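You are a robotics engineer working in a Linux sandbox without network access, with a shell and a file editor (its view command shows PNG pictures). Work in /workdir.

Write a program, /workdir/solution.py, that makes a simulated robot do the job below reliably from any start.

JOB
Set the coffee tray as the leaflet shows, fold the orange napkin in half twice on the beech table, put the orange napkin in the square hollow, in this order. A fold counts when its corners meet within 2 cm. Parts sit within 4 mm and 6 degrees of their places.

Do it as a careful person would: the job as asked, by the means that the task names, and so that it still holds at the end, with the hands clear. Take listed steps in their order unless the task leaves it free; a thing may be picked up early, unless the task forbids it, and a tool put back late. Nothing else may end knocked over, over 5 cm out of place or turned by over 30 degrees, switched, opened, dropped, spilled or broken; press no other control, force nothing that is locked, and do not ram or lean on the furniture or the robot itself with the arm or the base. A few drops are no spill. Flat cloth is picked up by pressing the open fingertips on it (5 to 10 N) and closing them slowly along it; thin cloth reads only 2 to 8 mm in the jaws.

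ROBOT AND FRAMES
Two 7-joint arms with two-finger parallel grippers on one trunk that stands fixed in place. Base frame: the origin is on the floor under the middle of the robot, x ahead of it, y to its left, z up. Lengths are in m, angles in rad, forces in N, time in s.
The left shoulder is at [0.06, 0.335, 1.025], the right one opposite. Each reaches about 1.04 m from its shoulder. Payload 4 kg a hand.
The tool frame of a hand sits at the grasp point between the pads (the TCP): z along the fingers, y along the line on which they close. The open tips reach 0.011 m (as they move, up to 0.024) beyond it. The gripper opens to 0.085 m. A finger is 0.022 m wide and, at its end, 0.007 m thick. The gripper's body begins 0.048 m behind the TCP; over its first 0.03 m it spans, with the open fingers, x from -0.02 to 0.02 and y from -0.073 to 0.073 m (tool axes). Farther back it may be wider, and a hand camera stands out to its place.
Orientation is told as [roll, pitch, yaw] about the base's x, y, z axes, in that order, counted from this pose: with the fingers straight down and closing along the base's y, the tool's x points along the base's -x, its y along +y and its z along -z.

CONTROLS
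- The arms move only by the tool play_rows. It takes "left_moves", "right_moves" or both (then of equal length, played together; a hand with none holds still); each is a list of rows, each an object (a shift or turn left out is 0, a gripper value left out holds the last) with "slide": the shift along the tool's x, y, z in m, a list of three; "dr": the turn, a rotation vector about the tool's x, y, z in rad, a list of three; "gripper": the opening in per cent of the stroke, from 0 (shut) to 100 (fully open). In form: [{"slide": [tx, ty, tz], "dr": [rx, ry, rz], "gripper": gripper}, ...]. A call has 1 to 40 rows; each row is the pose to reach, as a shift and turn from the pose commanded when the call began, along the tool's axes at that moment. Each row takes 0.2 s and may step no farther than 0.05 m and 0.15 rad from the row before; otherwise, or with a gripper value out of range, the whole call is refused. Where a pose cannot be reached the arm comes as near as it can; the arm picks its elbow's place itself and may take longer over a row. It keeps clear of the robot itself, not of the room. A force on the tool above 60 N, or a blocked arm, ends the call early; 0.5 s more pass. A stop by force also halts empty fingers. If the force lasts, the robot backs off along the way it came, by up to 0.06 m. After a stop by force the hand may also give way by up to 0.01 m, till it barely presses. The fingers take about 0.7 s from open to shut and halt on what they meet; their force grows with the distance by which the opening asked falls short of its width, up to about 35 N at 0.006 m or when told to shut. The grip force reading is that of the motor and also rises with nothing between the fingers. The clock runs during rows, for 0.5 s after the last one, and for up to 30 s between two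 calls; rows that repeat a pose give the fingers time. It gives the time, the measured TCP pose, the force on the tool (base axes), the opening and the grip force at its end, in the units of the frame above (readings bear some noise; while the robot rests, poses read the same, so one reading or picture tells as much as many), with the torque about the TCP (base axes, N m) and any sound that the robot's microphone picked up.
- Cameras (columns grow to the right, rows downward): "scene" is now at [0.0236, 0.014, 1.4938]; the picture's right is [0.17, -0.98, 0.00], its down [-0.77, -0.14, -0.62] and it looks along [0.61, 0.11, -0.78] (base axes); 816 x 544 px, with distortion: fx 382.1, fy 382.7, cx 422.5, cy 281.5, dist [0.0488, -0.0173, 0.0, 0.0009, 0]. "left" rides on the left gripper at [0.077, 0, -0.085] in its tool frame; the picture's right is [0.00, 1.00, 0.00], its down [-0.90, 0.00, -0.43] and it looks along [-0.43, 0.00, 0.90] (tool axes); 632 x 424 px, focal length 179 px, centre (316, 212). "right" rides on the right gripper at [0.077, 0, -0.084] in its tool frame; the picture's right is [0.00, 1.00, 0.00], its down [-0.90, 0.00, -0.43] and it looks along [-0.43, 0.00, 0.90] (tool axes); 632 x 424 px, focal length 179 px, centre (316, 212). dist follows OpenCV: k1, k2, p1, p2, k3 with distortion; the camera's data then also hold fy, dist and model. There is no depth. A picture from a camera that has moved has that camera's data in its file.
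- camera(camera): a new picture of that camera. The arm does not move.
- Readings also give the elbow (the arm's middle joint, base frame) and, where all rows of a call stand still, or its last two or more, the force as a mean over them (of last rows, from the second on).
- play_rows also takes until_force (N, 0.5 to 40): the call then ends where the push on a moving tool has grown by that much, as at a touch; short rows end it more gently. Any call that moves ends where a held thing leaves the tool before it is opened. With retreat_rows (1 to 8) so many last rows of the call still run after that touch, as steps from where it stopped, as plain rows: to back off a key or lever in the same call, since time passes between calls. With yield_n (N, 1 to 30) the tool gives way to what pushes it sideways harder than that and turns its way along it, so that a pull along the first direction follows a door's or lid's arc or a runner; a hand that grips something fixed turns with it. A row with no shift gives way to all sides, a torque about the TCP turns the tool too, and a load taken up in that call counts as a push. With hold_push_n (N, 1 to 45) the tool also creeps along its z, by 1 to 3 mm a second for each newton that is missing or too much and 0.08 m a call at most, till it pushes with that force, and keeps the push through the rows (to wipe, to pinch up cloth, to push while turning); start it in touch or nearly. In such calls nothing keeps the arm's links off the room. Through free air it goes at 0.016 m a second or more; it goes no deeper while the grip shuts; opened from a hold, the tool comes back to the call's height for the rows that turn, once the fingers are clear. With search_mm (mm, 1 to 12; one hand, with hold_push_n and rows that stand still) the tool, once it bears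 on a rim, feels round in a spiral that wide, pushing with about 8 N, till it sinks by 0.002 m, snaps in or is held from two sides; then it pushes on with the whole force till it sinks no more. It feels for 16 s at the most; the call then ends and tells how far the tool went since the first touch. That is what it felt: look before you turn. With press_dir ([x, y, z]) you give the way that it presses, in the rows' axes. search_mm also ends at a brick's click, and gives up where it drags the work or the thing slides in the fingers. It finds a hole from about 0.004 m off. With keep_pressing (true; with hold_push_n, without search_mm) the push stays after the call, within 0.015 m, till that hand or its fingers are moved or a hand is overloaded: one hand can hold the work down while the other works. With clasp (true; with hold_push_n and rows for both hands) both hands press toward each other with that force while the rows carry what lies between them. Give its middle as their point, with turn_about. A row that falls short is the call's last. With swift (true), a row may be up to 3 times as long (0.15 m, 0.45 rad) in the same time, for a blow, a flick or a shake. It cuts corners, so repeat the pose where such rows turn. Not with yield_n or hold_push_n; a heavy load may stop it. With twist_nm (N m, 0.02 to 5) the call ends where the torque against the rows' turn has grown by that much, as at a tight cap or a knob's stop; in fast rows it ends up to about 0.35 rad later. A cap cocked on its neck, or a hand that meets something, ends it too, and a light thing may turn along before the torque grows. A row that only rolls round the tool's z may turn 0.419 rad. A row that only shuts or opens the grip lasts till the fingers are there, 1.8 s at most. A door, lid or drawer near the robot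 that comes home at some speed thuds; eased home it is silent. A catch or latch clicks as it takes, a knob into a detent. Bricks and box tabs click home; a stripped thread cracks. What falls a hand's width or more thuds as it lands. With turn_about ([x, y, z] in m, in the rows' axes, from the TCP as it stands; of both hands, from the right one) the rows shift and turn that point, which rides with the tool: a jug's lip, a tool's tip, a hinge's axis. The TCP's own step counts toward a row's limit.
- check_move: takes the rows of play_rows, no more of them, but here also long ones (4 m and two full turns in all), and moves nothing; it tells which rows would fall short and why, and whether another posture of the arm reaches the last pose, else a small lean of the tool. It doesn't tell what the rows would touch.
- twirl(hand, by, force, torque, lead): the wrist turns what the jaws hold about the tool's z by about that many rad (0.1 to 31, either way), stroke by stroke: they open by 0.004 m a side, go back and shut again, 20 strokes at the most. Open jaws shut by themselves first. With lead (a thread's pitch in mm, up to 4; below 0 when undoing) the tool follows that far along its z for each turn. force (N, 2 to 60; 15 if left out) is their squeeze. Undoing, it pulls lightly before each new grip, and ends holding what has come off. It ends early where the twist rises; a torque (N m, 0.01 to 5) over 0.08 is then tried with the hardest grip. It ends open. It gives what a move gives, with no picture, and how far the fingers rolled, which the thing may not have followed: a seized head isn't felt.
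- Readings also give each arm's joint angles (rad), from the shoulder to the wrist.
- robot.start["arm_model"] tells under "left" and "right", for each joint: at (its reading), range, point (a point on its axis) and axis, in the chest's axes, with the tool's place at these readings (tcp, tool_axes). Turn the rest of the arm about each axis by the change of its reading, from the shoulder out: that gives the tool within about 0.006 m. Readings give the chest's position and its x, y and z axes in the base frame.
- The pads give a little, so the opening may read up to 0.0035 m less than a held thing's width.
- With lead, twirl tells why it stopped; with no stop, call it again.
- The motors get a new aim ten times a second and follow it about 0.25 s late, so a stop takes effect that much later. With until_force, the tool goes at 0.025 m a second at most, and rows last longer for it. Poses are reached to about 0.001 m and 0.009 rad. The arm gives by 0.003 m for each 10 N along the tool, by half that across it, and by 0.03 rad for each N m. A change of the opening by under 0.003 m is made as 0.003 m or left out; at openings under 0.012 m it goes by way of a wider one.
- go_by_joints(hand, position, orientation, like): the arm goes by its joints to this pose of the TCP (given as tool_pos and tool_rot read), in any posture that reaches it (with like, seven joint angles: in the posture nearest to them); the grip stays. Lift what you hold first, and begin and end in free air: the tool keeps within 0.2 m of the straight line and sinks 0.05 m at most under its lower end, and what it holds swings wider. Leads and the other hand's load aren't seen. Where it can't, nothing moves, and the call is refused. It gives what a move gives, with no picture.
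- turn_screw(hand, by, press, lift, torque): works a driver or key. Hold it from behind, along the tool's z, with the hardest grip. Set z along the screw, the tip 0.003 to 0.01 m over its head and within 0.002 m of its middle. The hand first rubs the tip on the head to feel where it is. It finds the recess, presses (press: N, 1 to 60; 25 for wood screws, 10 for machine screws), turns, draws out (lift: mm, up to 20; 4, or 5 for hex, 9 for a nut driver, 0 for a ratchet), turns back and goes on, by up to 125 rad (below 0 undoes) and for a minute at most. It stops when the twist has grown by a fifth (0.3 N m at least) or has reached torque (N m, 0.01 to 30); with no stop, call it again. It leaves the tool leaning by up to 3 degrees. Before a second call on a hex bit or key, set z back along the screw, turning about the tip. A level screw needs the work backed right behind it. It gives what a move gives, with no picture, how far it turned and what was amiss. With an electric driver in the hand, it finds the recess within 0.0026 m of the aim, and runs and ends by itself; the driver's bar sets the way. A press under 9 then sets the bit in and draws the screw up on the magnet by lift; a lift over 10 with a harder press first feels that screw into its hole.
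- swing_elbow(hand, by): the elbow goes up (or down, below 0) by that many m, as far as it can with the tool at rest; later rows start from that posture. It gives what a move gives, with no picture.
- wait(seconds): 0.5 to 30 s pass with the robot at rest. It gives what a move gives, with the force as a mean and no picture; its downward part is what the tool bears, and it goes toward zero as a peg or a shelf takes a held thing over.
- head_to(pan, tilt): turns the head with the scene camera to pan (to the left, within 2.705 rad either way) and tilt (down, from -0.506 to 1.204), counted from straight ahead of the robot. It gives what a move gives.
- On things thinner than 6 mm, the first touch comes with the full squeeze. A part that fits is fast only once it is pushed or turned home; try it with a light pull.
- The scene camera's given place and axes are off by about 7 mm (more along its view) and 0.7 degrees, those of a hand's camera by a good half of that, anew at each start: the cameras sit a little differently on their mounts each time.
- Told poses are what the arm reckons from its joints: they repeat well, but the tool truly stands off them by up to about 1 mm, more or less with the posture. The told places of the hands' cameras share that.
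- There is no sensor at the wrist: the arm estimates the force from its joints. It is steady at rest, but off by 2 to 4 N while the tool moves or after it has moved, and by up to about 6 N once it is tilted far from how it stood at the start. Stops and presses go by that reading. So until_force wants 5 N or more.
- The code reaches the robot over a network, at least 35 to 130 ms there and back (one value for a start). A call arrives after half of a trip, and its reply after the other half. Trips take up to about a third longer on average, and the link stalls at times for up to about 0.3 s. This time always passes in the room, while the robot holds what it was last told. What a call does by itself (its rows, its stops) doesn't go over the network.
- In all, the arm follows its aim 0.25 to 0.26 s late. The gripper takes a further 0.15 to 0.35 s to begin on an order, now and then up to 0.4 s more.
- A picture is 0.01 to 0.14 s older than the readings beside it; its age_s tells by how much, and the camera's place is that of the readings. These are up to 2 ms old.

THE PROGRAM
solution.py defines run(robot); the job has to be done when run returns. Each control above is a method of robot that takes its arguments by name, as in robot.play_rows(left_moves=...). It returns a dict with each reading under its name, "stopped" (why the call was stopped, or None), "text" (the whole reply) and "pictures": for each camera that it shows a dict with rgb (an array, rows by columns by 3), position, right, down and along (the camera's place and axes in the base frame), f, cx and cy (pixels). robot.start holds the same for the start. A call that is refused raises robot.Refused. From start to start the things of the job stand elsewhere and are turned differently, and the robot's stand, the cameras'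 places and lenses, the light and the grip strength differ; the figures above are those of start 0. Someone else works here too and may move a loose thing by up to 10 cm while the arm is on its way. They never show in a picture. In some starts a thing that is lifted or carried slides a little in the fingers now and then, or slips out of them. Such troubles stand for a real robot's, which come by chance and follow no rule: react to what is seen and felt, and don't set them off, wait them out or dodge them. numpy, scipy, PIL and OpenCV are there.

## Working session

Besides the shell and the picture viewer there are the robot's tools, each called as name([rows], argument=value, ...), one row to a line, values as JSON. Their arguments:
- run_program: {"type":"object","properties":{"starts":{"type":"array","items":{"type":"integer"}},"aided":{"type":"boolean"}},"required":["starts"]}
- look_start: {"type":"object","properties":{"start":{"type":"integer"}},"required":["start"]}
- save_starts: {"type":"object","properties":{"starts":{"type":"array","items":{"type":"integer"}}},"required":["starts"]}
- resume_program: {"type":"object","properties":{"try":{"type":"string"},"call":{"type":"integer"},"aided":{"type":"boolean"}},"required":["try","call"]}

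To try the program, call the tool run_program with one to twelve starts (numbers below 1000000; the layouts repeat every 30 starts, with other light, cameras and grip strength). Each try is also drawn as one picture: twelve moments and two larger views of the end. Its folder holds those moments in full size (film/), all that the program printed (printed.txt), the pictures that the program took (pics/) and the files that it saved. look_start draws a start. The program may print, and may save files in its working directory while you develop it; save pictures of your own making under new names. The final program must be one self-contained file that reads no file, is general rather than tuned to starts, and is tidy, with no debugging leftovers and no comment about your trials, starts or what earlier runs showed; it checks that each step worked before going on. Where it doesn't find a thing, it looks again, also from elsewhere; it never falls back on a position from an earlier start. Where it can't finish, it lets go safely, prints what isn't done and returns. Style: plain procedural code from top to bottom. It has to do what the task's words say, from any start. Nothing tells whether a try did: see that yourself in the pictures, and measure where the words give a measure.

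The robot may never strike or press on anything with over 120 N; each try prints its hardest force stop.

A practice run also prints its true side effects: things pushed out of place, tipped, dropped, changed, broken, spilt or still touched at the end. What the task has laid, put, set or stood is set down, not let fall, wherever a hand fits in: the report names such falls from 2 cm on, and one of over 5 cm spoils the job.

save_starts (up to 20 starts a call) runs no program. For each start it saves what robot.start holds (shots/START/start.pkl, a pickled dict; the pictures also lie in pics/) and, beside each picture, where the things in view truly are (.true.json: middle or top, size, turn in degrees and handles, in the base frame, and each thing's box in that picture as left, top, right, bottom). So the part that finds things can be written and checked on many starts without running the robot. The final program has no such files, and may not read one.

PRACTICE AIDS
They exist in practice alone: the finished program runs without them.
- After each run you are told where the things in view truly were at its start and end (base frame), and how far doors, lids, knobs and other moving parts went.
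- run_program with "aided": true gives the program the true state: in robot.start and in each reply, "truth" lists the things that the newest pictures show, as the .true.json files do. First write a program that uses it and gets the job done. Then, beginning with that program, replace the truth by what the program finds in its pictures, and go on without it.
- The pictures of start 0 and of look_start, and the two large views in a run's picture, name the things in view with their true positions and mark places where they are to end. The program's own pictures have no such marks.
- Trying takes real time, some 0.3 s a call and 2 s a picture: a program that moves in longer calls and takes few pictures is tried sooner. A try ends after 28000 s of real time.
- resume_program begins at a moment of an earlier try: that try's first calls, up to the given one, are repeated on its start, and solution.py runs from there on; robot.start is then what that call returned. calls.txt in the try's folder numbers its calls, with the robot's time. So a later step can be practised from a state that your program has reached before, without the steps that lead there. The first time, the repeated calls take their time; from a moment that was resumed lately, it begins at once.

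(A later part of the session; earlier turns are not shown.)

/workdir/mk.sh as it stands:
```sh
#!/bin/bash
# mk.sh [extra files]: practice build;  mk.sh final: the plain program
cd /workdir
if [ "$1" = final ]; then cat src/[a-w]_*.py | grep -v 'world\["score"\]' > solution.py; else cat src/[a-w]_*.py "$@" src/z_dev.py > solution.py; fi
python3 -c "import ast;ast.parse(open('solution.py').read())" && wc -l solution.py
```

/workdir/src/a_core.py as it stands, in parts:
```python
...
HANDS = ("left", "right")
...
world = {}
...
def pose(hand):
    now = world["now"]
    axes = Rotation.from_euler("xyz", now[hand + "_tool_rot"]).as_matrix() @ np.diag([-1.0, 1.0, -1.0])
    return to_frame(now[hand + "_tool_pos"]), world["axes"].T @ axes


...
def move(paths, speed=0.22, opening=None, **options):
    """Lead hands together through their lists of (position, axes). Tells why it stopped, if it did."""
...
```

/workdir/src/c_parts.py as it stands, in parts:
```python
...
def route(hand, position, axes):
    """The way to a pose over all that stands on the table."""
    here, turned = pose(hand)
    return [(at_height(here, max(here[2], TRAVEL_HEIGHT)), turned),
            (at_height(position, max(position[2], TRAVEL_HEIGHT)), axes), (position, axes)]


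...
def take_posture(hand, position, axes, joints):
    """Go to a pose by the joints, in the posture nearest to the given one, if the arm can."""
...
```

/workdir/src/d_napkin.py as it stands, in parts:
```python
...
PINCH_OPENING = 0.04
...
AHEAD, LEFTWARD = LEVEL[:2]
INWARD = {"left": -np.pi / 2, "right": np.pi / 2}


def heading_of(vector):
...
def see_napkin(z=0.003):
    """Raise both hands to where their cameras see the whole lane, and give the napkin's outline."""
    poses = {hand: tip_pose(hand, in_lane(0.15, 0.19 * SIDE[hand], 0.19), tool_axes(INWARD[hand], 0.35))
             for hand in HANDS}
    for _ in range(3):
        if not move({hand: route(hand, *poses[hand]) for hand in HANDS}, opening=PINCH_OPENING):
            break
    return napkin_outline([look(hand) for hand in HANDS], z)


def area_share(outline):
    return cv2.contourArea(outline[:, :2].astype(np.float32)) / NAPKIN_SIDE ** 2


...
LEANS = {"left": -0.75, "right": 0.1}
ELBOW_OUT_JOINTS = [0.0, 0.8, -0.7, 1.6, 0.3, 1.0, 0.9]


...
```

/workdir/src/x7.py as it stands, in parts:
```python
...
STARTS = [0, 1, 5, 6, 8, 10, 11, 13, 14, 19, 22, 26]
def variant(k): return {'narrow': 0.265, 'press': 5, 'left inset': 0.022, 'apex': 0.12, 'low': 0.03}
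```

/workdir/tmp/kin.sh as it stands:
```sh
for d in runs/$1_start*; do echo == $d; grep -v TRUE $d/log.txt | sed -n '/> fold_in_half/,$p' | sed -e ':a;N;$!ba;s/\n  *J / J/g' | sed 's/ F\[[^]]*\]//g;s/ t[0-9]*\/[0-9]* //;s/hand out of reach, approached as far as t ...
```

```bash
cd /workdir; sh tmp/kin.sh 035 . | sed -n '/start10/,/start19/p' | cut -c1-250 | head -90
```

```text
== runs/035_start10
 > fold_in_half (<(768, 3)>, 0, 0.0090) 
  #3go_by_joints 
  > reach_under (right, -0.1360) 
   #4 R9 [-48.6, -140.1, 0.1] R(h1.67 t1.08) w55.6  J[1.6, 1.2, 0.4, 2.0, -1.3, -0.7, 1.4]
   #5 R7 [-14.5, -137.1, 24.8] R(h1.67 t1.34) w55.6  J[1.7, 1.3, 0.5, 1.9, -1.4, -0.9, 1.4]
  < reach_under  None  
  > slide_napkin ([0.02, 0.145, 0.0], [0.02, -0.145, 0.0], 0.0700, [-0.026, 0.0, 0.0]) 
   #6 L14 [90.3, 0.0, 59.7] R(h0.00 t0.00) w85.2  J[0.3, 0.8, 0.2, 1.6, -0.1, 0.8, -0.1]
   #7 L3 [89.9, -0.4, 18.9] R(h-0.01 t0.00) w85.2  J[0.3, 0.8, 0.1, 1.6, -0.2, 0.7, -0.1]
   #8 L11 [44.7, -1.1, 12.5] R(h-0.00 t0.01) w85.7 MISS7  J[0.3, 0.8, 0.1, 1.8, -0.2, 0.6, -0.1]
   #9 L3 [43.3, -0.4, 61.1] R(h-0.01 t0.01) w85.2  J[0.3, 0.7, 0.1, 1.7, -0.1, 0.7, -0.1]
  < slide_napkin  None  
  > clamp (right) 
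   #10 R10 [-24.4, -137.9, 6.4] R(h1.67 t1.34) w0.0  J[1.7, 1.4, 0.5, 1.9, -1.4, -0.9, 1.4]
  < clamp  True  
  > reach_under (left, 0.1230) 
   #11 L21 [-55.7, 138.3, -4.9] R(h0.73 t1.40) w55.3  J[-1.6, 1.6, -0.6, 2.0, -0.7, 0.6, 1.2]
   #12 L8 [-16.0, 136.9, 24.8] R(h0.83 t1.41) w55.3  J[-1.6, 1.7, -0.8, 2.1, -0.9, 0.4, 1.3]
  < reach_under  None  
  > clamp (left) 
   #13 L10 [-24.3, 139.2, 6.0] R(h0.84 t1.41) w0.0  J[-1.6, 1.7, -0.7, 2.1, -0.8, 0.4, 1.3]
  < clamp  True  
  #14 L34 [207.6, 140.4, 155.3] R(h1.47 t0.76) w0.0 R34 [205.8, -136.3, 149.3] R(h1.59 t0.20) w0.0  J[-0.4, 1.0, 0.0, 0.9, -0.7, 1.5, -0.9] [0.8, 1.2, 1.0, 0.5, -0.9, 1.4, 1.2]
  RESULT trail [20.  0.] 0.0 290
  #15 L9 [61.9, 138.2, 49.4] R(h1.06 t0.95) w0.0 R9 [63.4, -137.5, 50.5] R(h1.63 t0.65) w0.0  J[-0.9, 1.0, -0.5, 1.9, -1.0, 0.7, 0.3] [1.5, 1.0, 0.9, 1.7, -1.2, 0.3, 1.6]
  #16 L2 [27.4, 139.4, 30.8] R(h0.98 t1.04) w0.0 R2 [28.6, -137.7, 30.4] R(h1.64 t0.81) w0.0  J[-1.2, 1.2, -0.7, 2.0, -1.1, 0.5, 0.7] [1.4, 1.0, 0.5, 1.9, -1.2, -0.2, 1.7]
  > let_slide ((left, right)) 
   #17 L2 [27.5, 139.5, 33.6] R(h0.98 t1.04) w13.9 R2 [28.5, -137.3, 33.0] R(h1.64 t0.81) w13.9  J[-1.2, 1.2, -0.7, 2.0, -1.1, 0.5, 0.7] [1.4, 1.0, 0.6, 1.9, -1.2, -0.2, 1.7]
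   #18 L4 [-11.5, 170.5, 56.6] R(h0.98 t1.04) w13.9 R4 [-18.7, -141.5, 64.1] R(h1.64 t0.81) w13.9  J[-1.3, 1.1, -0.6, 2.1, -1.0, 0.6, 0.6] [1.6, 0.9, 0.7, 2.0, -1.4, -0.2, 1.8]
   #19 L7 [36.3, 232.5, 189.9] R(h1.49 t0.42) w13.9 R7 [27.0, -201.3, 173.2] R(h1.58 t0.29) w13.9 MISS21 right : row 7 (row 7: joint 7 at its end; short by 0.022 m and 0.087 rad) J[-0.5, 0.5, 0.1, 1.7, -0.5, 1.1, -0.7] [0.1, 1.3, -1.7, 1.5, -1.6, -1.
  < let_slide  None  
 < fold_in_half  True  
 #20 L26 [42.0, 231.5, 190.5] R(h1.36 t0.42) w39.9 MISS113 R26 [26.7, -201.0, 173.1] R(h1.58 t0.29) w39.9 MISS131 right : row 2 (row 2: joint 7 at its end; short by 0.005 m and 0.017 rad) J[-0.5, 0.5, 0.1, 1.6, -0.5, 1.1, -0.6] [0.1, 1.3, -1.8, 1.5, 
 > fold_in_half (<(582, 3)>, 1, 0.0120) 
  > slide_napkin ([0.17, 0.145, 0.0], [0.02, 0.145, 0.0], 0.1450, [0.018, 0.001, 0.0]) 
   #21 L19 [95.3, 0.6, 59.1] R(h-0.79 t0.01) w85.2  J[0.1, 0.8, -0.2, 1.5, 0.2, 0.8, 0.4]
   #22 L3 [94.4, 1.1, 19.1] R(h-0.79 t0.00) w85.2  J[0.1, 0.9, -0.2, 1.6, 0.2, 0.7, 0.4]
   #23 L39 [163.5, 0.1, 12.5] R(h0.78 t0.01) w85.7 MISS7  J[0.3, 1.0, 0.2, 1.3, -0.2, 0.9, -0.8]
   #24 L3 [162.8, 1.3, 60.4] R(h0.78 t0.00) w85.2  J[0.3, 0.9, 0.2, 1.3, -0.2, 1.0, -0.8]
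  < slide_napkin  None  
  #25 L23 [162.4, 11.6, 148.6] R(h0.67 t0.02) w40.5 MISS209 R23 [28.1, -202.1, 173.5] R(h1.58 t0.30) w39.9 MISS130 right : row 3 (row 3: joint 7 at its end; short by 0.006 m and 0.017 rad) J[0.2, 0.8, 0.2, 1.2, -0.2, 1.2, -0.7] [0.1, 1.3, -1.8, 1.5, 
  #26go_by_joints 
  > reach_under (right, -0.0620) 
   #27 R7 [-48.2, -64.5, 0.0] R(h1.68 t1.07) w54.7  J[1.6, 1.2, 0.4, 1.7, 1.6, 0.7, -1.4]
   #28 R7 [-14.2, -65.7, 25.1] R(h1.66 t1.35) w54.7  J[1.7, 1.4, 0.5, 1.6, 1.6, 0.9, -1.4]
  < reach_under  None  
  > slide_napkin ([0.02, 0.074, 0.0], [0.02, -0.074, 0.0], 0.0700, [-0.026, 0.0, 0.0]) 
   #29 L5 [89.7, -0.2, 59.4] R(h0.00 t0.01) w85.2  J[0.2, 0.8, 0.0, 1.6, -0.0, 0.8, -0.2]
   #30 L3 [89.5, 0.3, 18.9] R(h-0.00 t0.01) w85.2  J[0.2, 0.8, 0.0, 1.6, -0.0, 0.7, -0.2]
   #31 L11 [45.2, -0.2, 11.0] R(h-0.00 t0.01) w85.7 MISS8  J[0.2, 0.8, 0.0, 1.8, -0.0, 0.6, -0.2]
   #32 L3 [43.8, 0.4, 58.8] R(h-0.00 t0.01) w85.2  J[0.2, 0.7, 0.0, 1.7, -0.0, 0.7, -0.2]
  < slide_napkin  None  
  > clamp (right) 
   #33 R10 [-25.6, -65.3, 6.4] R(h1.66 t1.35) w0.0  J[1.7, 1.4, 0.4, 1.6, 1.6, 0.9, -1.4]
  < clamp  True  
  > reach_under (left, 0.0520) 
   #34 L21 [-55.2, 67.0, -5.3] R(h0.73 t1.40) w55.3  J[-1.7, 1.9, -0.8, 2.2, -0.3, 0.2, 0.9]
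   #35 L8 [-16.1, 65.9, 24.8] R(h0.83 t1.41) w55.3  J[-1.7, 2.0, -1.0, 2.2, -0.3, 0.0, 0.9]
  < reach_under  None  
  > clamp (left) 
   #36 L10 [-25.1, 68.6, 6.2] R(h0.83 t1.41) w0.0  J[-1.7, 2.0, -0.9, 2.2, -0.3, 0.1, 0.9]
  < clamp  True  
  #37 L34 [209.4, 68.4, 154.4] R(h1.49 t0.75) w0.0 R34 [204.0, -66.3, 149.4] R(h1.61 t0.32) w0.0  J[-0.4, 1.0, -0.2, 1.0, -0.6, 1.3, -1.1] [0.6, 1.2, -0.4, 0.5, 0.4, 1.2, 0.8]
  RESULT trail [20.  0.] -0.0 148
  #38 L9 [61.3, 67.5, 48.9] R(h1.05 t0.95) w0.0 R9 [64.1, -66.4, 49.5] R(h1.63 t0.66) w0.0  J[-1.0, 1.2, -0.8, 2.0, -0.9, 0.2, 0.2] [1.1, 1.0, 0.2, 1.5, 0.8, 0.4, -0.2]
  #39 L2 [26.2, 69.0, 30.5] R(h0.98 t1.04) w0.0 R2 [26.1, -65.3, 30.8] R(h1.64 t0.81) w0.0  J[-1.3, 1.5, -1.0, 2.2, -0.8, -0.0, 0.5] [1.5, 1.1, 0.6, 1.6, 0.9, 0.2, -0.6]
  > let_slide ((left, right)) 
   #40 L2 [26.4, 69.2, 33.3] R(h0.98 t1.04) w13.9 R2 [26.1, -65.2, 33.6] R(h1.64 t0.81) w13.9  J[-1.3, 1.5, -1.0, 2.2, -0.8, -0.0, 0.5] [1.5, 1.1, 0.6, 1.6, 0.9, 0.2, -0.5]
   #41 L4 [-12.9, 99.6, 56.8] R(h0.98 t1.04) w13.9 R4 [-21.1, -69.6, 64.7] R(h1.64 t0.81) w13.9  J[-1.4, 1.3, -1.0, 2.2, -0.8, 0.1, 0.5] [1.6, 1.0, 0.6, 1.7, 0.9, 0.3, -0.6]
   #42 L7 [35.6, 163.2, 189.7] R(h1.50 t0.42) w13.9 R7 [31.2, -137.8, 192.0] R(h1.58 t0.21) w13.9  J[-0.4, 0.5, 0.0, 1.8, -0.5, 1.0, -0.8] [0.7, 0.7, -0.2, 1.2, 0.3, 1.1, 0.6]
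  < let_slide  None  
 < fold_in_half  True  
 #43 L26 [150.0, 207.6, 217.0] R(h-1.57 t0.35) w39.9 R26 [150.9, -187.0, 216.5] R(h1.57 t0.35) w39.9  J[-0.6, 0.9, -0.6, 1.0, 0.1, 1.4, 1.7] [0.3, 0.9, -0.5, 0.9, 0.1, 1.2, 1.0]
 > put_napkin (<(392, 3)>) 
  #44go_by_joints 
  > reach_under (right, -0.0600) 
   #45 R9 [-45.9, -61.7, -0.6] R(h1.67 t1.08) w54.7  J[1.5, 1.2, 0.2, 1.7, 1.7, 0.9, -1.3]
   #46 R7 [-15.3, -62.3, 24.4] R(h1.66 t1.35) w54.7  J[1.5, 1.3, 0.3, 1.6, 1.7, 1.1, -1.4]
  < reach_under  None  
  > slide_napkin ([0.02, 0.074, 0.0], [0.02, -0.074, 0.0], 0.0700, [-0.026, 0.0, 0.0]) 
   #47 L14 [89.5, 0.3, 58.6] R(h-0.00 t0.00) w84.8  J[0.2, 0.8, -0.0, 1.6, 0.0, 0.8, -0.2]
   #48 L3 [89.0, -0.2, 19.6] R(h-0.01 t0.00) w84.8  J[0.2, 0.8, -0.0, 1.6, 0.0, 0.7, -0.2]
   #49 L11 [44.6, -0.6, 11.1] R(h-0.01 t0.00) w85.2 MISS9  J[0.2, 0.8, -0.0, 1.8, 0.0, 0.6, -0.2]
   #50 L3 [43.0, -0.3, 58.6] R(h-0.01 t0.00) w84.8  J[0.2, 0.7, -0.0, 1.7, 0.0, 0.7, -0.2]
  < slide_napkin  None  
  > clamp (right) 
   #51 R10 [-25.2, -62.2, 6.8] R(h1.66 t1.35) w0.0  J[1.5, 1.4, 0.3, 1.6, 1.7, 1.1, -1.4]
  < clamp  True  
  > reach_under (left, 0.0520) 
```

```bash
cd /workdir; python3 - <<'E'
s=open('src/d_napkin.py').read()
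old='''    for _ in range(3):
        if not move({hand: route(hand, *poses[hand]) for hand in HANDS}, opening=PINCH_OPENING):
            break
    return napkin_outline'''
new='''    for _ in range(3):
        for hand in HANDS:
            joints = world["now"][hand + "_joint angles"]
            if pose(hand)[0][2] > 0.12 and (joints[5] < 0 or abs(joints[6]) > 2.9):
                take_posture(hand, *pose(hand), ELBOW_OUT_JOINTS)
        move({hand: route(hand, *poses[hand]) for hand in HANDS}, opening=PINCH_OPENING)
        if all(np.linalg.norm(pose(hand)[0] - poses[hand][0]) < 0.01 for hand in HANDS):
            break
    return napkin_outline'''
assert old in s
s=s.replace(old,new)
s=s.replace('ELBOW_OUT_JOINTS = [0.0, 0.8, -0.7, 1.6, 0.3, 1.0, 0.9]\n','')
s=s.replace('INWARD = {"left": -np.pi / 2, "right": np.pi / 2}\n','INWARD = {"left": -np.pi / 2, "right": np.pi / 2}\nELBOW_OUT_JOINTS = [0.0, 0.8, -0.7, 1.6, 0.3, 1.0, 0.9]\n')
open('src/d_napkin.py','w').write(s)
s=open('src/x7.py').read()
s=s.replace("{'narrow': 0.265, 'press': 5, 'left inset': 0.022, 'apex': 0.12, 'low': 0.03}","{'narrow': (0.265, 0.24)[k % 2], 'press': 5, 'left inset': 0.022, 'apex': (0.12, 0.135, 0.105)[k % 3], 'low': 0.03}")
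open('src/x7.py','w').write(s)
E
./mk.sh src/x7.py
```

```text
1755 solution.py
```

run_program(starts=[0,1,5,6,8,10,11,13,14,19,22,26], aided=true)

```text
start 0: the program ran to its end; ended at 633 s after 328 calls; force stops 1, the hardest at 60 N; side effects: none; picture: runs/036_start0/film.png
truly, at the start (base frame, m): copper cup holder middle [0.625, 0.381, 0.763], turned -91.0 degrees; porcelain cup middle [0.626, 0.466, 0.765], turned -91.0 degrees; copper dome middle [0.735, 0.38, 0.763], turned -91.0 degrees; teal tumbler middle [0.746, 0.463, 0.781], turned -91.0 degrees; brass sweet dish middle [0.762, 0.544, 0.761], turned -91.0 degrees; pink sweet middle [0.612, 0.547, 0.752], turned -91.0 degrees; brass dish lid middle [0.687, 0.545, 0.76], turned -91.0 degrees; orange napkin middle [0.672, 0.165, 0.762], its own corners [[0.668, 0.162, 0.74], [0.771, 0.199, 0.741], [0.711, 0.127, 0.783], [0.548, 0.16, 0.741]], 22% lying open; beech table top [0.88, 0.13, 0.74], turned -90.0 degrees; square hollow top [0.632, -0.17, 0.748], turned -90.0 degrees; blue cup tray middle [0.686, 0.46, 0.747], turned -91.0 degrees; walnut coffee tray middle [0.68, -0.17, 0.748], turned -90.0 degrees
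truly, at the end (base frame, m): copper cup holder middle [0.625, 0.381, 0.763], turned -91.0 degrees; porcelain cup middle [0.626, 0.466, 0.765], turned -91.0 degrees; copper dome middle [0.735, 0.38, 0.763], turned -91.0 degrees; teal tumbler middle [0.746, 0.463, 0.781], turned -91.0 degrees; brass sweet dish middle [0.762, 0.544, 0.761], turned -91.0 degrees; pink sweet middle [0.612, 0.547, 0.752], turned -91.0 degrees; brass dish lid middle [0.687, 0.545, 0.76], turned -91.0 degrees; orange napkin middle [0.665, 0.119, 0.747], its own corners [[0.724, 0.023, 0.741], [0.554, 0.087, 0.752], [0.514, 0.174, 0.741], [0.617, 0.131, 0.753]], 35% lying open; beech table top [0.88, 0.13, 0.74], turned -90.0 degrees; square hollow top [0.632, -0.17, 0.748], turned -90.0 degrees; walnut coffee tray middle [0.68, -0.17, 0.748], turned -90.0 degrees; blue cup tray middle [0.686, 0.46, 0.747], turned -91.0 degrees
Traceback (most recent call last):
  File "solution.py", line 1753, in run
    try: _run(Spy(robot))
         ~~~~^^^^^^^^^^^^
  File "solution.py", line 1677, in run
    outline = spread_napkin()
  File "solution.py", line 1468, in spread_napkin
    world["score"] = late() and 1 / 0
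                                ~~^~~
ZeroDivisionError: division by zero

real 2200 clock 632.6

start 1: the program ran to its end; ended at 687 s after 374 calls; force stops 0; side effects: none; picture: runs/036_start1/film.png
truly, at the start (base frame, m): copper cup holder middle [0.619, 0.381, 0.763], turned -87.0 degrees; porcelain cup middle [0.65, 0.452, 0.765], turned 81.0 degrees; copper dome middle [0.729, 0.387, 0.763], turned -87.0 degrees; teal tumbler middle [0.734, 0.47, 0.781], turned -87.0 degrees; brass sweet dish middle [0.745, 0.553, 0.761], turned -87.0 degrees; pink sweet middle [0.596, 0.545, 0.752], turned -87.0 degrees; brass dish lid middle [0.67, 0.549, 0.76], turned -87.0 degrees; orange napkin middle [0.709, 0.152, 0.763], its own corners [[0.713, 0.152, 0.74], [0.816, 0.185, 0.743], [0.745, 0.146, 0.79], [0.585, 0.168, 0.741]], 19% lying open; beech table top [0.88, 0.13, 0.74], turned -90.0 degrees; square hollow top [0.632, -0.17, 0.748], turned -90.0 degrees; blue cup tray middle [0.675, 0.464, 0.747], turned -87.0 degrees
truly, at the end (base frame, m): copper cup holder middle [0.619, 0.381, 0.763], turned -87.0 degrees; porcelain cup middle [0.65, 0.452, 0.765], turned 81.0 degrees; copper dome middle [0.729, 0.387, 0.763], turned -87.0 degrees; teal tumbler middle [0.734, 0.47, 0.781], turned -87.0 degrees; brass sweet dish middle [0.745, 0.553, 0.761], turned -87.0 degrees; pink sweet middle [0.596, 0.545, 0.752], turned -87.0 degrees; brass dish lid middle [0.67, 0.549, 0.76], turned -87.0 degrees; orange napkin middle [0.684, 0.129, 0.743], its own corners [[0.813, 0.274, 0.744], [0.839, 0.036, 0.741], [0.553, 0.079, 0.743], [0.535, 0.256, 0.741]], 81% lying open; beech table top [0.88, 0.13, 0.74], turned -90.0 degrees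; square hollow top [0.632, -0.17, 0.748], turned -90.0 degrees; walnut coffee tray middle [0.68, -0.17, 0.748], turned -90.0 degrees; blue cup tray middle [0.675, 0.464, 0.747], turned -87.0 degrees
Traceback (most recent call last):
  File "solution.py", line 1753, in run
    try: _run(Spy(robot))
         ~~~~^^^^^^^^^^^^
  File "solution.py", line 1677, in run
    outline = spread_napkin()
  File "solution.py", line 1468, in spread_napkin
    world["score"] = late() and 1 / 0
                                ~~^~~
ZeroDivisionError: division by zero

real 2256 clock 687.3

start 5: the program ran to its end; ended at 483 s after 317 calls; force stops 0; side effects: guest napkin on the floor; picture: runs/036_start5/film.png
truly, at the start (base frame, m): copper cup holder middle [0.606, 0.367, 0.763], turned -93.0 degrees; porcelain cup middle [0.646, 0.443, 0.765], turned -58.0 degrees; copper dome middle [0.716, 0.361, 0.763], turned -93.0 degrees; teal tumbler middle [0.73, 0.443, 0.781], turned -93.0 degrees; brass sweet dish middle [0.75, 0.524, 0.761], turned -93.0 degrees; pink sweet middle [0.6, 0.533, 0.752], turned -93.0 degrees; brass dish lid middle [0.675, 0.529, 0.76], turned -93.0 degrees; orange napkin middle [0.613, 0.083, 0.762], its own corners [[0.616, 0.078, 0.74], [0.743, 0.103, 0.742], [0.649, 0.043, 0.778], [0.495, 0.087, 0.741]], 25% lying open; beech table top [0.88, 0.13, 0.74], turned -90.0 degrees; square hollow top [0.632, -0.17, 0.748], turned -90.0 degrees; walnut coffee tray middle [0.68, -0.17, 0.748], turned -90.0 degrees
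truly, at the end (base frame, m): copper cup holder middle [0.606, 0.367, 0.763], turned -93.0 degrees; porcelain cup middle [0.646, 0.443, 0.765], turned -58.0 degrees; copper dome middle [0.716, 0.361, 0.763], turned -93.0 degrees; teal tumbler middle [0.73, 0.443, 0.781], turned -93.0 degrees; brass sweet dish middle [0.75, 0.524, 0.761], turned -93.0 degrees; pink sweet middle [0.6, 0.533, 0.752], turned -93.0 degrees; brass dish lid middle [0.675, 0.529, 0.76], turned -93.0 degrees; orange napkin middle [0.416, 0.068, 0.017], its own corners [[0.436, 0.136, 0.001], [0.387, 0.001, 0.001], [0.413, -0.111, 0.001], [0.411, 0.051, 0.001]], 33% lying open; beech table top [0.88, 0.13, 0.74], turned -90.0 degrees; square hollow top [0.632, -0.17, 0.748], turned -90.0 degrees; walnut coffee tray middle [0.68, -0.17, 0.748], turned -90.0 degrees; blue cup tray middle [0.67, 0.444, 0.747], turned -93.0 degrees
real 1514 clock 482.4

start 6: the program ran to its end; ended at 778 s after 419 calls; force stops 0; side effects: none; picture: runs/036_start6/film.png
truly, at the start (base frame, m): copper cup holder middle [0.639, 0.362, 0.763], turned -92.0 degrees; porcelain cup middle [0.662, 0.438, 0.765], turned -56.0 degrees; copper dome middle [0.749, 0.359, 0.763], turned -92.0 degrees; teal tumbler middle [0.762, 0.441, 0.781], turned -92.0 degrees; brass sweet dish middle [0.78, 0.523, 0.761], turned -92.0 degrees; pink sweet middle [0.63, 0.527, 0.752], turned -92.0 degrees; brass dish lid middle [0.705, 0.525, 0.76], turned -92.0 degrees; orange napkin middle [0.595, 0.098, 0.76], its own corners [[0.584, 0.107, 0.741], [0.687, 0.12, 0.741], [0.599, 0.036, 0.75], [0.479, 0.089, 0.741]], 21% lying open; beech table top [0.88, 0.13, 0.74], turned -90.0 degrees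; square hollow top [0.632, -0.17, 0.748], turned -90.0 degrees; blue cup tray middle [0.702, 0.44, 0.747], turned -92.0 degrees; walnut coffee tray middle [0.68, -0.17, 0.748], turned -90.0 degrees
truly, at the end (base frame, m): copper cup holder middle [0.639, 0.362, 0.763], turned -92.0 degrees; porcelain cup middle [0.662, 0.438, 0.765], turned -56.0 degrees; copper dome middle [0.749, 0.359, 0.763], turned -92.0 degrees; teal tumbler middle [0.762, 0.441, 0.781], turned -92.0 degrees; brass sweet dish middle [0.78, 0.523, 0.761], turned -92.0 degrees; pink sweet middle [0.63, 0.527, 0.752], turned -92.0 degrees; brass dish lid middle [0.705, 0.525, 0.76], turned -92.0 degrees; orange napkin middle [0.639, -0.105, 0.76], its own corners [[0.659, -0.066, 0.746], [0.603, -0.117, 0.752], [0.571, -0.24, 0.761], [0.666, -0.068, 0.747]], 30% lying open; beech table top [0.88, 0.13, 0.74], turned -90.0 degrees; square hollow top [0.632, -0.17, 0.748], turned -90.0 degrees; walnut coffee tray middle [0.68, -0.17, 0.748], turned -90.0 degrees; blue cup tray middle [0.702, 0.44, 0.747], turned -92.0 degrees
real 2863 clock 778.3

start 8: the program ran to its end; ended at 484 s after 294 calls; force stops 0; side effects: none; picture: runs/036_start8/film.png
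truly, at the start (base frame, m): copper cup holder middle [0.619, 0.417, 0.763], turned -87.0 degrees; porcelain cup middle [0.605, 0.492, 0.765], turned -158.0 degrees; copper dome middle [0.729, 0.424, 0.763], turned -87.0 degrees; teal tumbler middle [0.734, 0.507, 0.781], turned -87.0 degrees; brass sweet dish middle [0.744, 0.59, 0.761], turned -87.0 degrees; pink sweet middle [0.594, 0.581, 0.752], turned -87.0 degrees; brass dish lid middle [0.669, 0.585, 0.76], turned -87.0 degrees; orange napkin middle [0.651, 0.198, 0.761], its own corners [[0.647, 0.206, 0.741], [0.753, 0.229, 0.744], [0.66, 0.16, 0.765], [0.519, 0.181, 0.741]], 22% lying open; beech table top [0.88, 0.18, 0.74], turned -90.0 degrees; square hollow top [0.632, -0.12, 0.748], turned -90.0 degrees; walnut coffee tray middle [0.68, -0.12, 0.748], turned -90.0 degrees; blue cup tray middle [0.674, 0.501, 0.747], turned -87.0 degrees
truly, at the end (base frame, m): copper cup holder middle [0.619, 0.417, 0.763], turned -87.0 degrees; porcelain cup middle [0.605, 0.492, 0.765], turned -158.0 degrees; copper dome middle [0.729, 0.424, 0.763], turned -87.0 degrees; teal tumbler middle [0.734, 0.507, 0.781], turned -87.0 degrees; brass sweet dish middle [0.744, 0.59, 0.761], turned -87.0 degrees; pink sweet middle [0.594, 0.581, 0.752], turned -87.0 degrees; brass dish lid middle [0.669, 0.585, 0.76], turned -87.0 degrees; orange napkin middle [0.601, 0.165, 0.741], its own corners [[0.755, 0.117, 0.744], [0.468, 0.067, 0.741], [0.473, 0.072, 0.743], [0.753, 0.124, 0.748]], 49% lying open; beech table top [0.88, 0.18, 0.74], turned -90.0 degrees; square hollow top [0.632, -0.12, 0.748], turned -90.0 degrees; walnut coffee tray middle [0.68, -0.12, 0.748], turned -90.0 degrees; blue cup tray middle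 [0.674, 0.501, 0.747], turned -87.0 degrees
real 1719 clock 483.4

start 10: the program ran to its end; ended at 570 s after 324 calls; force stops 0; side effects: none; picture: runs/036_start10/film.png
truly, at the start (base frame, m): copper cup holder middle [0.615, 0.469, 0.763], turned -152.0 degrees; porcelain cup middle [0.631, 0.56, 0.765], turned -89.0 degrees; copper dome middle [0.743, 0.478, 0.763], turned -89.0 degrees; teal tumbler middle [0.751, 0.561, 0.781], turned -89.0 degrees; brass sweet dish middle [0.764, 0.644, 0.761], turned -89.0 degrees; pink sweet middle [0.614, 0.64, 0.752], turned -89.0 degrees; brass dish lid middle [0.689, 0.642, 0.76], turned -89.0 degrees; orange napkin middle [0.628, 0.19, 0.758], its own corners [[0.615, 0.189, 0.741], [0.704, 0.242, 0.741], [0.628, 0.129, 0.76], [0.492, 0.183, 0.741]], 21% lying open; beech table top [0.88, 0.23, 0.74], turned -90.0 degrees; square hollow top [0.632, -0.07, 0.748], turned -90.0 degrees; blue cup tray middle [0.691, 0.557, 0.747], turned -89.0 degrees
truly, at the end (base frame, m): copper cup holder middle [0.615, 0.469, 0.763], turned -152.0 degrees; porcelain cup middle [0.631, 0.56, 0.765], turned -89.0 degrees; copper dome middle [0.743, 0.478, 0.763], turned -89.0 degrees; teal tumbler middle [0.751, 0.561, 0.781], turned -89.0 degrees; brass sweet dish middle [0.764, 0.644, 0.761], turned -89.0 degrees; pink sweet middle [0.614, 0.64, 0.752], turned -89.0 degrees; brass dish lid middle [0.689, 0.642, 0.76], turned -89.0 degrees; orange napkin middle [0.627, -0.054, 0.753], its own corners [[0.613, 0.029, 0.764], [0.574, -0.139, 0.751], [0.554, -0.152, 0.753], [0.557, -0.024, 0.749]], 29% lying open; beech table top [0.88, 0.23, 0.74], turned -90.0 degrees; square hollow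 top [0.632, -0.07, 0.748], turned -90.0 degrees; walnut coffee tray middle [0.68, -0.07, 0.748], turned -90.0 degrees; blue cup tray middle [0.691, 0.557, 0.747], turned -89.0 degrees
real 1911 clock 569.5

start 11: the program ran to its end; ended at 621 s after 335 calls; force stops 0; side effects: none; picture: runs/036_start11/film.png
truly, at the start (base frame, m): copper cup holder middle [0.624, 0.426, 0.763], turned -84.0 degrees; porcelain cup middle [0.605, 0.503, 0.765], turned 169.0 degrees; copper dome middle [0.734, 0.437, 0.763], turned -84.0 degrees; teal tumbler middle [0.735, 0.521, 0.781], turned -84.0 degrees; brass sweet dish middle [0.742, 0.604, 0.761], turned -84.0 degrees; pink sweet middle [0.593, 0.589, 0.752], turned -84.0 degrees; brass dish lid middle [0.667, 0.597, 0.76], turned -84.0 degrees; orange napkin middle [0.65, 0.217, 0.763], its own corners [[0.647, 0.205, 0.74], [0.752, 0.246, 0.741], [0.638, 0.166, 0.741], [0.511, 0.201, 0.741]], 23% lying open; beech table top [0.88, 0.18, 0.74], turned -90.0 degrees; square hollow top [0.632, -0.12, 0.748], turned -90.0 degrees; blue cup tray middle [0.676, 0.512, 0.747], turned -84.0 degrees
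truly, at the end (base frame, m): copper cup holder middle [0.624, 0.426, 0.763], turned -84.0 degrees; porcelain cup middle [0.605, 0.503, 0.765], turned 169.0 degrees; copper dome middle [0.734, 0.437, 0.763], turned -84.0 degrees; teal tumbler middle [0.735, 0.521, 0.781], turned -84.0 degrees; brass sweet dish middle [0.742, 0.604, 0.761], turned -84.0 degrees; pink sweet middle [0.593, 0.589, 0.752], turned -84.0 degrees; brass dish lid middle [0.667, 0.597, 0.76], turned -84.0 degrees; orange napkin middle [0.611, 0.172, 0.741], its own corners [[0.474, 0.325, 0.746], [0.764, 0.298, 0.741], [0.746, 0.019, 0.748], [0.48, 0.047, 0.741]], 95% lying open; beech table top [0.88, 0.18, 0.74], turned -90.0 degrees; square hollow top [0.632, -0.12, 0.748], turned -90.0 degrees; walnut coffee tray middle [0.68, -0.12, 0.748], turned -90.0 degrees; blue cup tray middle [0.676, 0.512, 0.747], turned -84.0 degrees
Traceback (most recent call last):
  File "solution.py", line 1753, in run
    try: _run(Spy(robot))
         ~~~~^^^^^^^^^^^^
  File "solution.py", line 1677, in run
    outline = spread_napkin()
  File "solution.py", line 1468, in spread_napkin
    world["score"] = late() and 1 / 0
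                                ~~^~~
ZeroDivisionError: division by zero

real 2268 clock 620.5

start 13: the program ran to its end; ended at 669 s after 347 calls; force stops 0; side effects: none; picture: runs/036_start13/film.png
truly, at the start (base frame, m): copper cup holder middle [0.633, 0.339, 0.763], turned -89.0 degrees; porcelain cup middle [0.632, 0.424, 0.765], turned -89.0 degrees; copper dome middle [0.743, 0.34, 0.763], turned -89.0 degrees; teal tumbler middle [0.752, 0.423, 0.781], turned -89.0 degrees; brass sweet dish middle [0.766, 0.506, 0.761], turned -89.0 degrees; pink sweet middle [0.616, 0.503, 0.752], turned -89.0 degrees; brass dish lid middle [0.691, 0.505, 0.76], turned -89.0 degrees; orange napkin middle [0.727, 0.055, 0.76], its own corners [[0.708, 0.045, 0.741], [0.806, 0.076, 0.741], [0.67, 0.008, 0.768], [0.664, -0.004, 0.741]], 20% lying open; beech table top [0.88, 0.08, 0.74], turned -90.0 degrees; square hollow top [0.632, -0.22, 0.748], turned -90.0 degrees; walnut coffee tray middle [0.68, -0.22, 0.748], turned -90.0 degrees; blue cup tray middle [0.692, 0.42, 0.747], turned -89.0 degrees
truly, at the end (base frame, m): copper cup holder middle [0.629, 0.342, 0.763], turned -90.0 degrees; porcelain cup middle [0.629, 0.428, 0.765], turned -90.0 degrees; copper dome middle [0.739, 0.342, 0.763], turned -90.0 degrees; teal tumbler middle [0.749, 0.425, 0.781], turned -90.0 degrees; brass sweet dish middle [0.765, 0.507, 0.761], turned -90.0 degrees; pink sweet middle [0.615, 0.508, 0.752], turned -90.0 degrees; brass dish lid middle [0.69, 0.507, 0.76], turned -90.0 degrees; orange napkin middle [0.733, 0.091, 0.746], its own corners [[0.729, 0.193, 0.746], [0.598, 0.177, 0.741], [0.702, -0.096, 0.741], [0.684, 0.004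, 0.764]], 52% lying open; beech table top [0.88, 0.08, 0.74], turned -90.0 degrees; square hollow top [0.632, -0.22, 0.748], turned -90.0 degrees; walnut coffee tray middle [0.68, -0.22, 0.748], turned -90.0 degrees; blue cup tray middle [0.689, 0.422, 0.747], turned -90.0 degrees
Traceback (most recent call last):
  File "solution.py", line 1753, in run
    try: _run(Spy(robot))
         ~~~~^^^^^^^^^^^^
  File "solution.py", line 1677, in run
    outline = spread_napkin()
  File "solution.py", line 1468, in spread_napkin
    world["score"] = late() and 1 / 0
                                ~~^~~
ZeroDivisionError: division by zero

real 2328 clock 668.9

start 14: the program ran to its end; ended at 786 s after 428 calls; force stops 0; side effects: none; picture: runs/036_start14/film.png
truly, at the start (base frame, m): copper cup holder middle [0.632, 0.381, 0.763], turned -79.0 degrees; porcelain cup middle [0.642, 0.462, 0.765], turned 160.0 degrees; copper dome middle [0.74, 0.402, 0.763], turned -79.0 degrees; teal tumbler middle [0.734, 0.485, 0.781], turned -79.0 degrees; brass sweet dish middle [0.733, 0.569, 0.761], turned -79.0 degrees; pink sweet middle [0.586, 0.54, 0.752], turned -79.0 degrees; brass dish lid middle [0.66, 0.555, 0.76], turned -79.0 degrees; orange napkin middle [0.649, 0.109, 0.758], its own corners [[0.639, 0.093, 0.741], [0.752, 0.122, 0.741], [0.63, 0.083, 0.783], [0.557, 0.086, 0.741]], 23% lying open; beech table top [0.88, 0.13, 0.74], turned -90.0 degrees; square hollow top [0.632, -0.17, 0.748], turned -90.0 degrees; blue cup tray middle [0.676, 0.471, 0.747], turned -79.0 degrees; walnut coffee tray middle [0.68, -0.17, 0.748], turned -90.0 degrees
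truly, at the end (base frame, m): copper cup holder middle [0.632, 0.381, 0.763], turned -79.0 degrees; porcelain cup middle [0.642, 0.462, 0.765], turned 160.0 degrees; copper dome middle [0.74, 0.402, 0.763], turned -79.0 degrees; teal tumbler middle [0.734, 0.485, 0.781], turned -79.0 degrees; brass sweet dish middle [0.733, 0.569, 0.761], turned -79.0 degrees; pink sweet middle [0.586, 0.54, 0.752], turned -79.0 degrees; brass dish lid middle [0.66, 0.555, 0.76], turned -79.0 degrees; orange napkin middle [0.628, -0.149, 0.757], its own corners [[0.563, -0.306, 0.741], [0.563, -0.04, 0.762], [0.598, 0.007, 0.745], [0.551, -0.214, 0.754]], 39% lying open; beech table top [0.88, 0.13, 0.74], turned -90.0 degrees; square hollow top [0.632, -0.17, 0.748], turned -90.0 degrees; walnut coffee tray middle [0.68, -0.17, 0.748], turned -90.0 degrees; blue cup tray middle [0.676, 0.471, 0.747], turned -79.0 degrees
real 2631 clock 786.3

start 19: the program ran to its end; ended at 623 s after 343 calls; force stops 0; side effects: none; picture: runs/036_start19/film.png
truly, at the start (base frame, m): copper cup holder middle [0.604, 0.343, 0.763], turned -95.0 degrees; porcelain cup middle [0.632, 0.421, 0.765], turned -157.0 degrees; copper dome middle [0.713, 0.333, 0.763], turned -95.0 degrees; teal tumbler middle [0.731, 0.415, 0.781], turned -95.0 degrees; brass sweet dish middle [0.753, 0.495, 0.761], turned -95.0 degrees; pink sweet middle [0.604, 0.508, 0.752], turned -95.0 degrees; brass dish lid middle [0.678, 0.502, 0.76], turned -95.0 degrees; orange napkin middle [0.684, 0.075, 0.766], its own corners [[0.687, 0.065, 0.744], [0.787, 0.084, 0.742], [0.694, 0.035, 0.785], [0.566, 0.087, 0.741]], 20% lying open; beech table top [0.88, 0.08, 0.74], turned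 -90.0 degrees; square hollow top [0.632, -0.22, 0.748], turned -90.0 degrees; blue cup tray middle [0.671, 0.417, 0.747], turned -95.0 degrees; walnut coffee tray middle [0.68, -0.22, 0.748], turned -90.0 degrees
truly, at the end (base frame, m): copper cup holder middle [0.604, 0.343, 0.763], turned -95.0 degrees; porcelain cup middle [0.632, 0.421, 0.765], turned -157.0 degrees; copper dome middle [0.713, 0.333, 0.763], turned -95.0 degrees; teal tumbler middle [0.731, 0.415, 0.781], turned -95.0 degrees; brass sweet dish middle [0.753, 0.495, 0.761], turned -95.0 degrees; pink sweet middle [0.604, 0.508, 0.752], turned -95.0 degrees; brass dish lid middle [0.678, 0.502, 0.76], turned -95.0 degrees; orange napkin middle [0.629, -0.22, 0.753], its own corners [[0.57, -0.285, 0.761], [0.562, -0.287, 0.752], [0.549, -0.293, 0.752], [0.55, -0.275, 0.749]], 26% lying open; beech table top [0.88, 0.08, 0.74], turned -90.0 degrees; square hollow top [0.632, -0.22, 0.748], turned -90.0 degrees; walnut coffee tray middle [0.68, -0.22, 0.748], turned -90.0 degrees; blue cup tray middle [0.671, 0.417, 0.747], turned -95.0 degrees
real 2131 clock 623.2

start 22: the program ran to its end; ended at 648 s after 348 calls; force stops 0; side effects: none; picture: runs/036_start22/film.png
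truly, at the start (base frame, m): copper cup holder middle [0.642, 0.318, 0.763], turned -58.0 degrees; porcelain cup middle [0.616, 0.411, 0.765], turned -90.0 degrees; copper dome middle [0.726, 0.325, 0.763], turned -90.0 degrees; teal tumbler middle [0.736, 0.408, 0.781], turned -90.0 degrees; brass sweet dish middle [0.752, 0.49, 0.761], turned -90.0 degrees; pink sweet middle [0.602, 0.491, 0.752], turned -90.0 degrees; brass dish lid middle [0.677, 0.491, 0.76], turned -90.0 degrees; orange napkin middle [0.699, 0.086, 0.762], its own corners [[0.697, 0.058, 0.74], [0.782, 0.091, 0.741], [0.612, 0.102, 0.767], [0.596, 0.051, 0.741]], 21% lying open; beech table top [0.88, 0.08, 0.74], turned -90.0 degrees; square hollow top [0.632, -0.22, 0.748], turned -90.0 degrees; walnut coffee tray middle [0.68, -0.22, 0.748], turned -90.0 degrees; blue cup tray middle [0.676, 0.406, 0.747], turned -90.0 degrees
truly, at the end (base frame, m): copper cup holder middle [0.642, 0.318, 0.763], turned -58.0 degrees; porcelain cup middle [0.616, 0.411, 0.765], turned -90.0 degrees; copper dome middle [0.726, 0.325, 0.763], turned -90.0 degrees; teal tumbler middle [0.736, 0.408, 0.781], turned -90.0 degrees; brass sweet dish middle [0.752, 0.49, 0.761], turned -90.0 degrees; pink sweet middle [0.602, 0.491, 0.752], turned -90.0 degrees; brass dish lid middle [0.677, 0.491, 0.76], turned -90.0 degrees; orange napkin middle [0.672, 0.117, 0.745], its own corners [[0.825, 0.043, 0.754], [0.542, 0.014, 0.743], [0.515, 0.094, 0.742], [0.739, 0.136, 0.766]], 55% lying open; beech table top [0.88, 0.08, 0.74], turned -90.0 degrees; square hollow top [0.632, -0.22, 0.748], turned -90.0 degrees; walnut coffee tray middle [0.68, -0.22, 0.748], turned -90.0 degrees; blue cup tray middle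 [0.676, 0.406, 0.747], turned -90.0 degrees
Traceback (most recent call last):
  File "solution.py", line 1753, in run
    try: _run(Spy(robot))
         ~~~~^^^^^^^^^^^^
  File "solution.py", line 1677, in run
    outline = spread_napkin()
  File "solution.py", line 1468, in spread_napkin
    world["score"] = late() and 1 / 0
                                ~~^~~
ZeroDivisionError: division by zero

real 2343 clock 647.7

start 26: the program ran to its end; ended at 565 s after 349 calls; force stops 0; side effects: none; picture: runs/036_start26/film.png
truly, at the start (base frame, m): copper cup holder middle [0.631, 0.476, 0.763], turned -78.0 degrees; porcelain cup middle [0.613, 0.559, 0.765], turned -78.0 degrees; copper dome middle [0.739, 0.499, 0.763], turned -78.0 degrees; teal tumbler middle [0.731, 0.583, 0.781], turned -78.0 degrees; brass sweet dish middle [0.728, 0.666, 0.761], turned -78.0 degrees; pink sweet middle [0.581, 0.634, 0.752], turned -78.0 degrees; brass dish lid middle [0.655, 0.65, 0.76], turned -78.0 degrees; orange napkin middle [0.651, 0.265, 0.757], its own corners [[0.65, 0.302, 0.741], [0.756, 0.312, 0.745], [0.686, 0.195, 0.741], [0.541, 0.295, 0.741]], 22% lying open; beech table top [0.88, 0.23, 0.74], turned -90.0 degrees; square hollow top [0.632, -0.07, 0.748], turned -90.0 degrees; blue cup tray middle [0.673, 0.567, 0.747], turned -78.0 degrees; walnut coffee tray middle [0.68, -0.07, 0.748], turned -90.0 degrees
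truly, at the end (base frame, m): copper cup holder middle [0.631, 0.476, 0.763], turned -78.0 degrees; porcelain cup middle [0.613, 0.559, 0.765], turned -78.0 degrees; copper dome middle [0.739, 0.499, 0.763], turned -78.0 degrees; teal tumbler middle [0.731, 0.583, 0.781], turned -78.0 degrees; brass sweet dish middle [0.728, 0.666, 0.761], turned -78.0 degrees; pink sweet middle [0.581, 0.634, 0.752], turned -78.0 degrees; brass dish lid middle [0.655, 0.65, 0.76], turned -78.0 degrees; orange napkin middle [0.721, 0.251, 0.743], its own corners [[0.597, 0.344, 0.746], [0.812, 0.341, 0.758], [0.777, 0.106, 0.757], [0.57, 0.13, 0.75]], 75% lying open; beech table top [0.88, 0.23, 0.74], turned -90.0 degrees; square hollow top [0.632, -0.07, 0.748], turned -90.0 degrees; walnut coffee tray middle [0.68, -0.07, 0.748], turned -90.0 degrees; blue cup tray middle [0.673, 0.567, 0.747], turned -78.0 degrees
Traceback (most recent call last):
  File "solution.py", line 1753, in run
    try: _run(Spy(robot))
         ~~~~^^^^^^^^^^^^
  File "solution.py", line 1677, in run
    outline = spread_napkin()
  File "solution.py", line 1468, in spread_napkin
    world["score"] = late() and 1 / 0
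                                ~~^~~
ZeroDivisionError: division by zero

real 2367 clock 565.0
```

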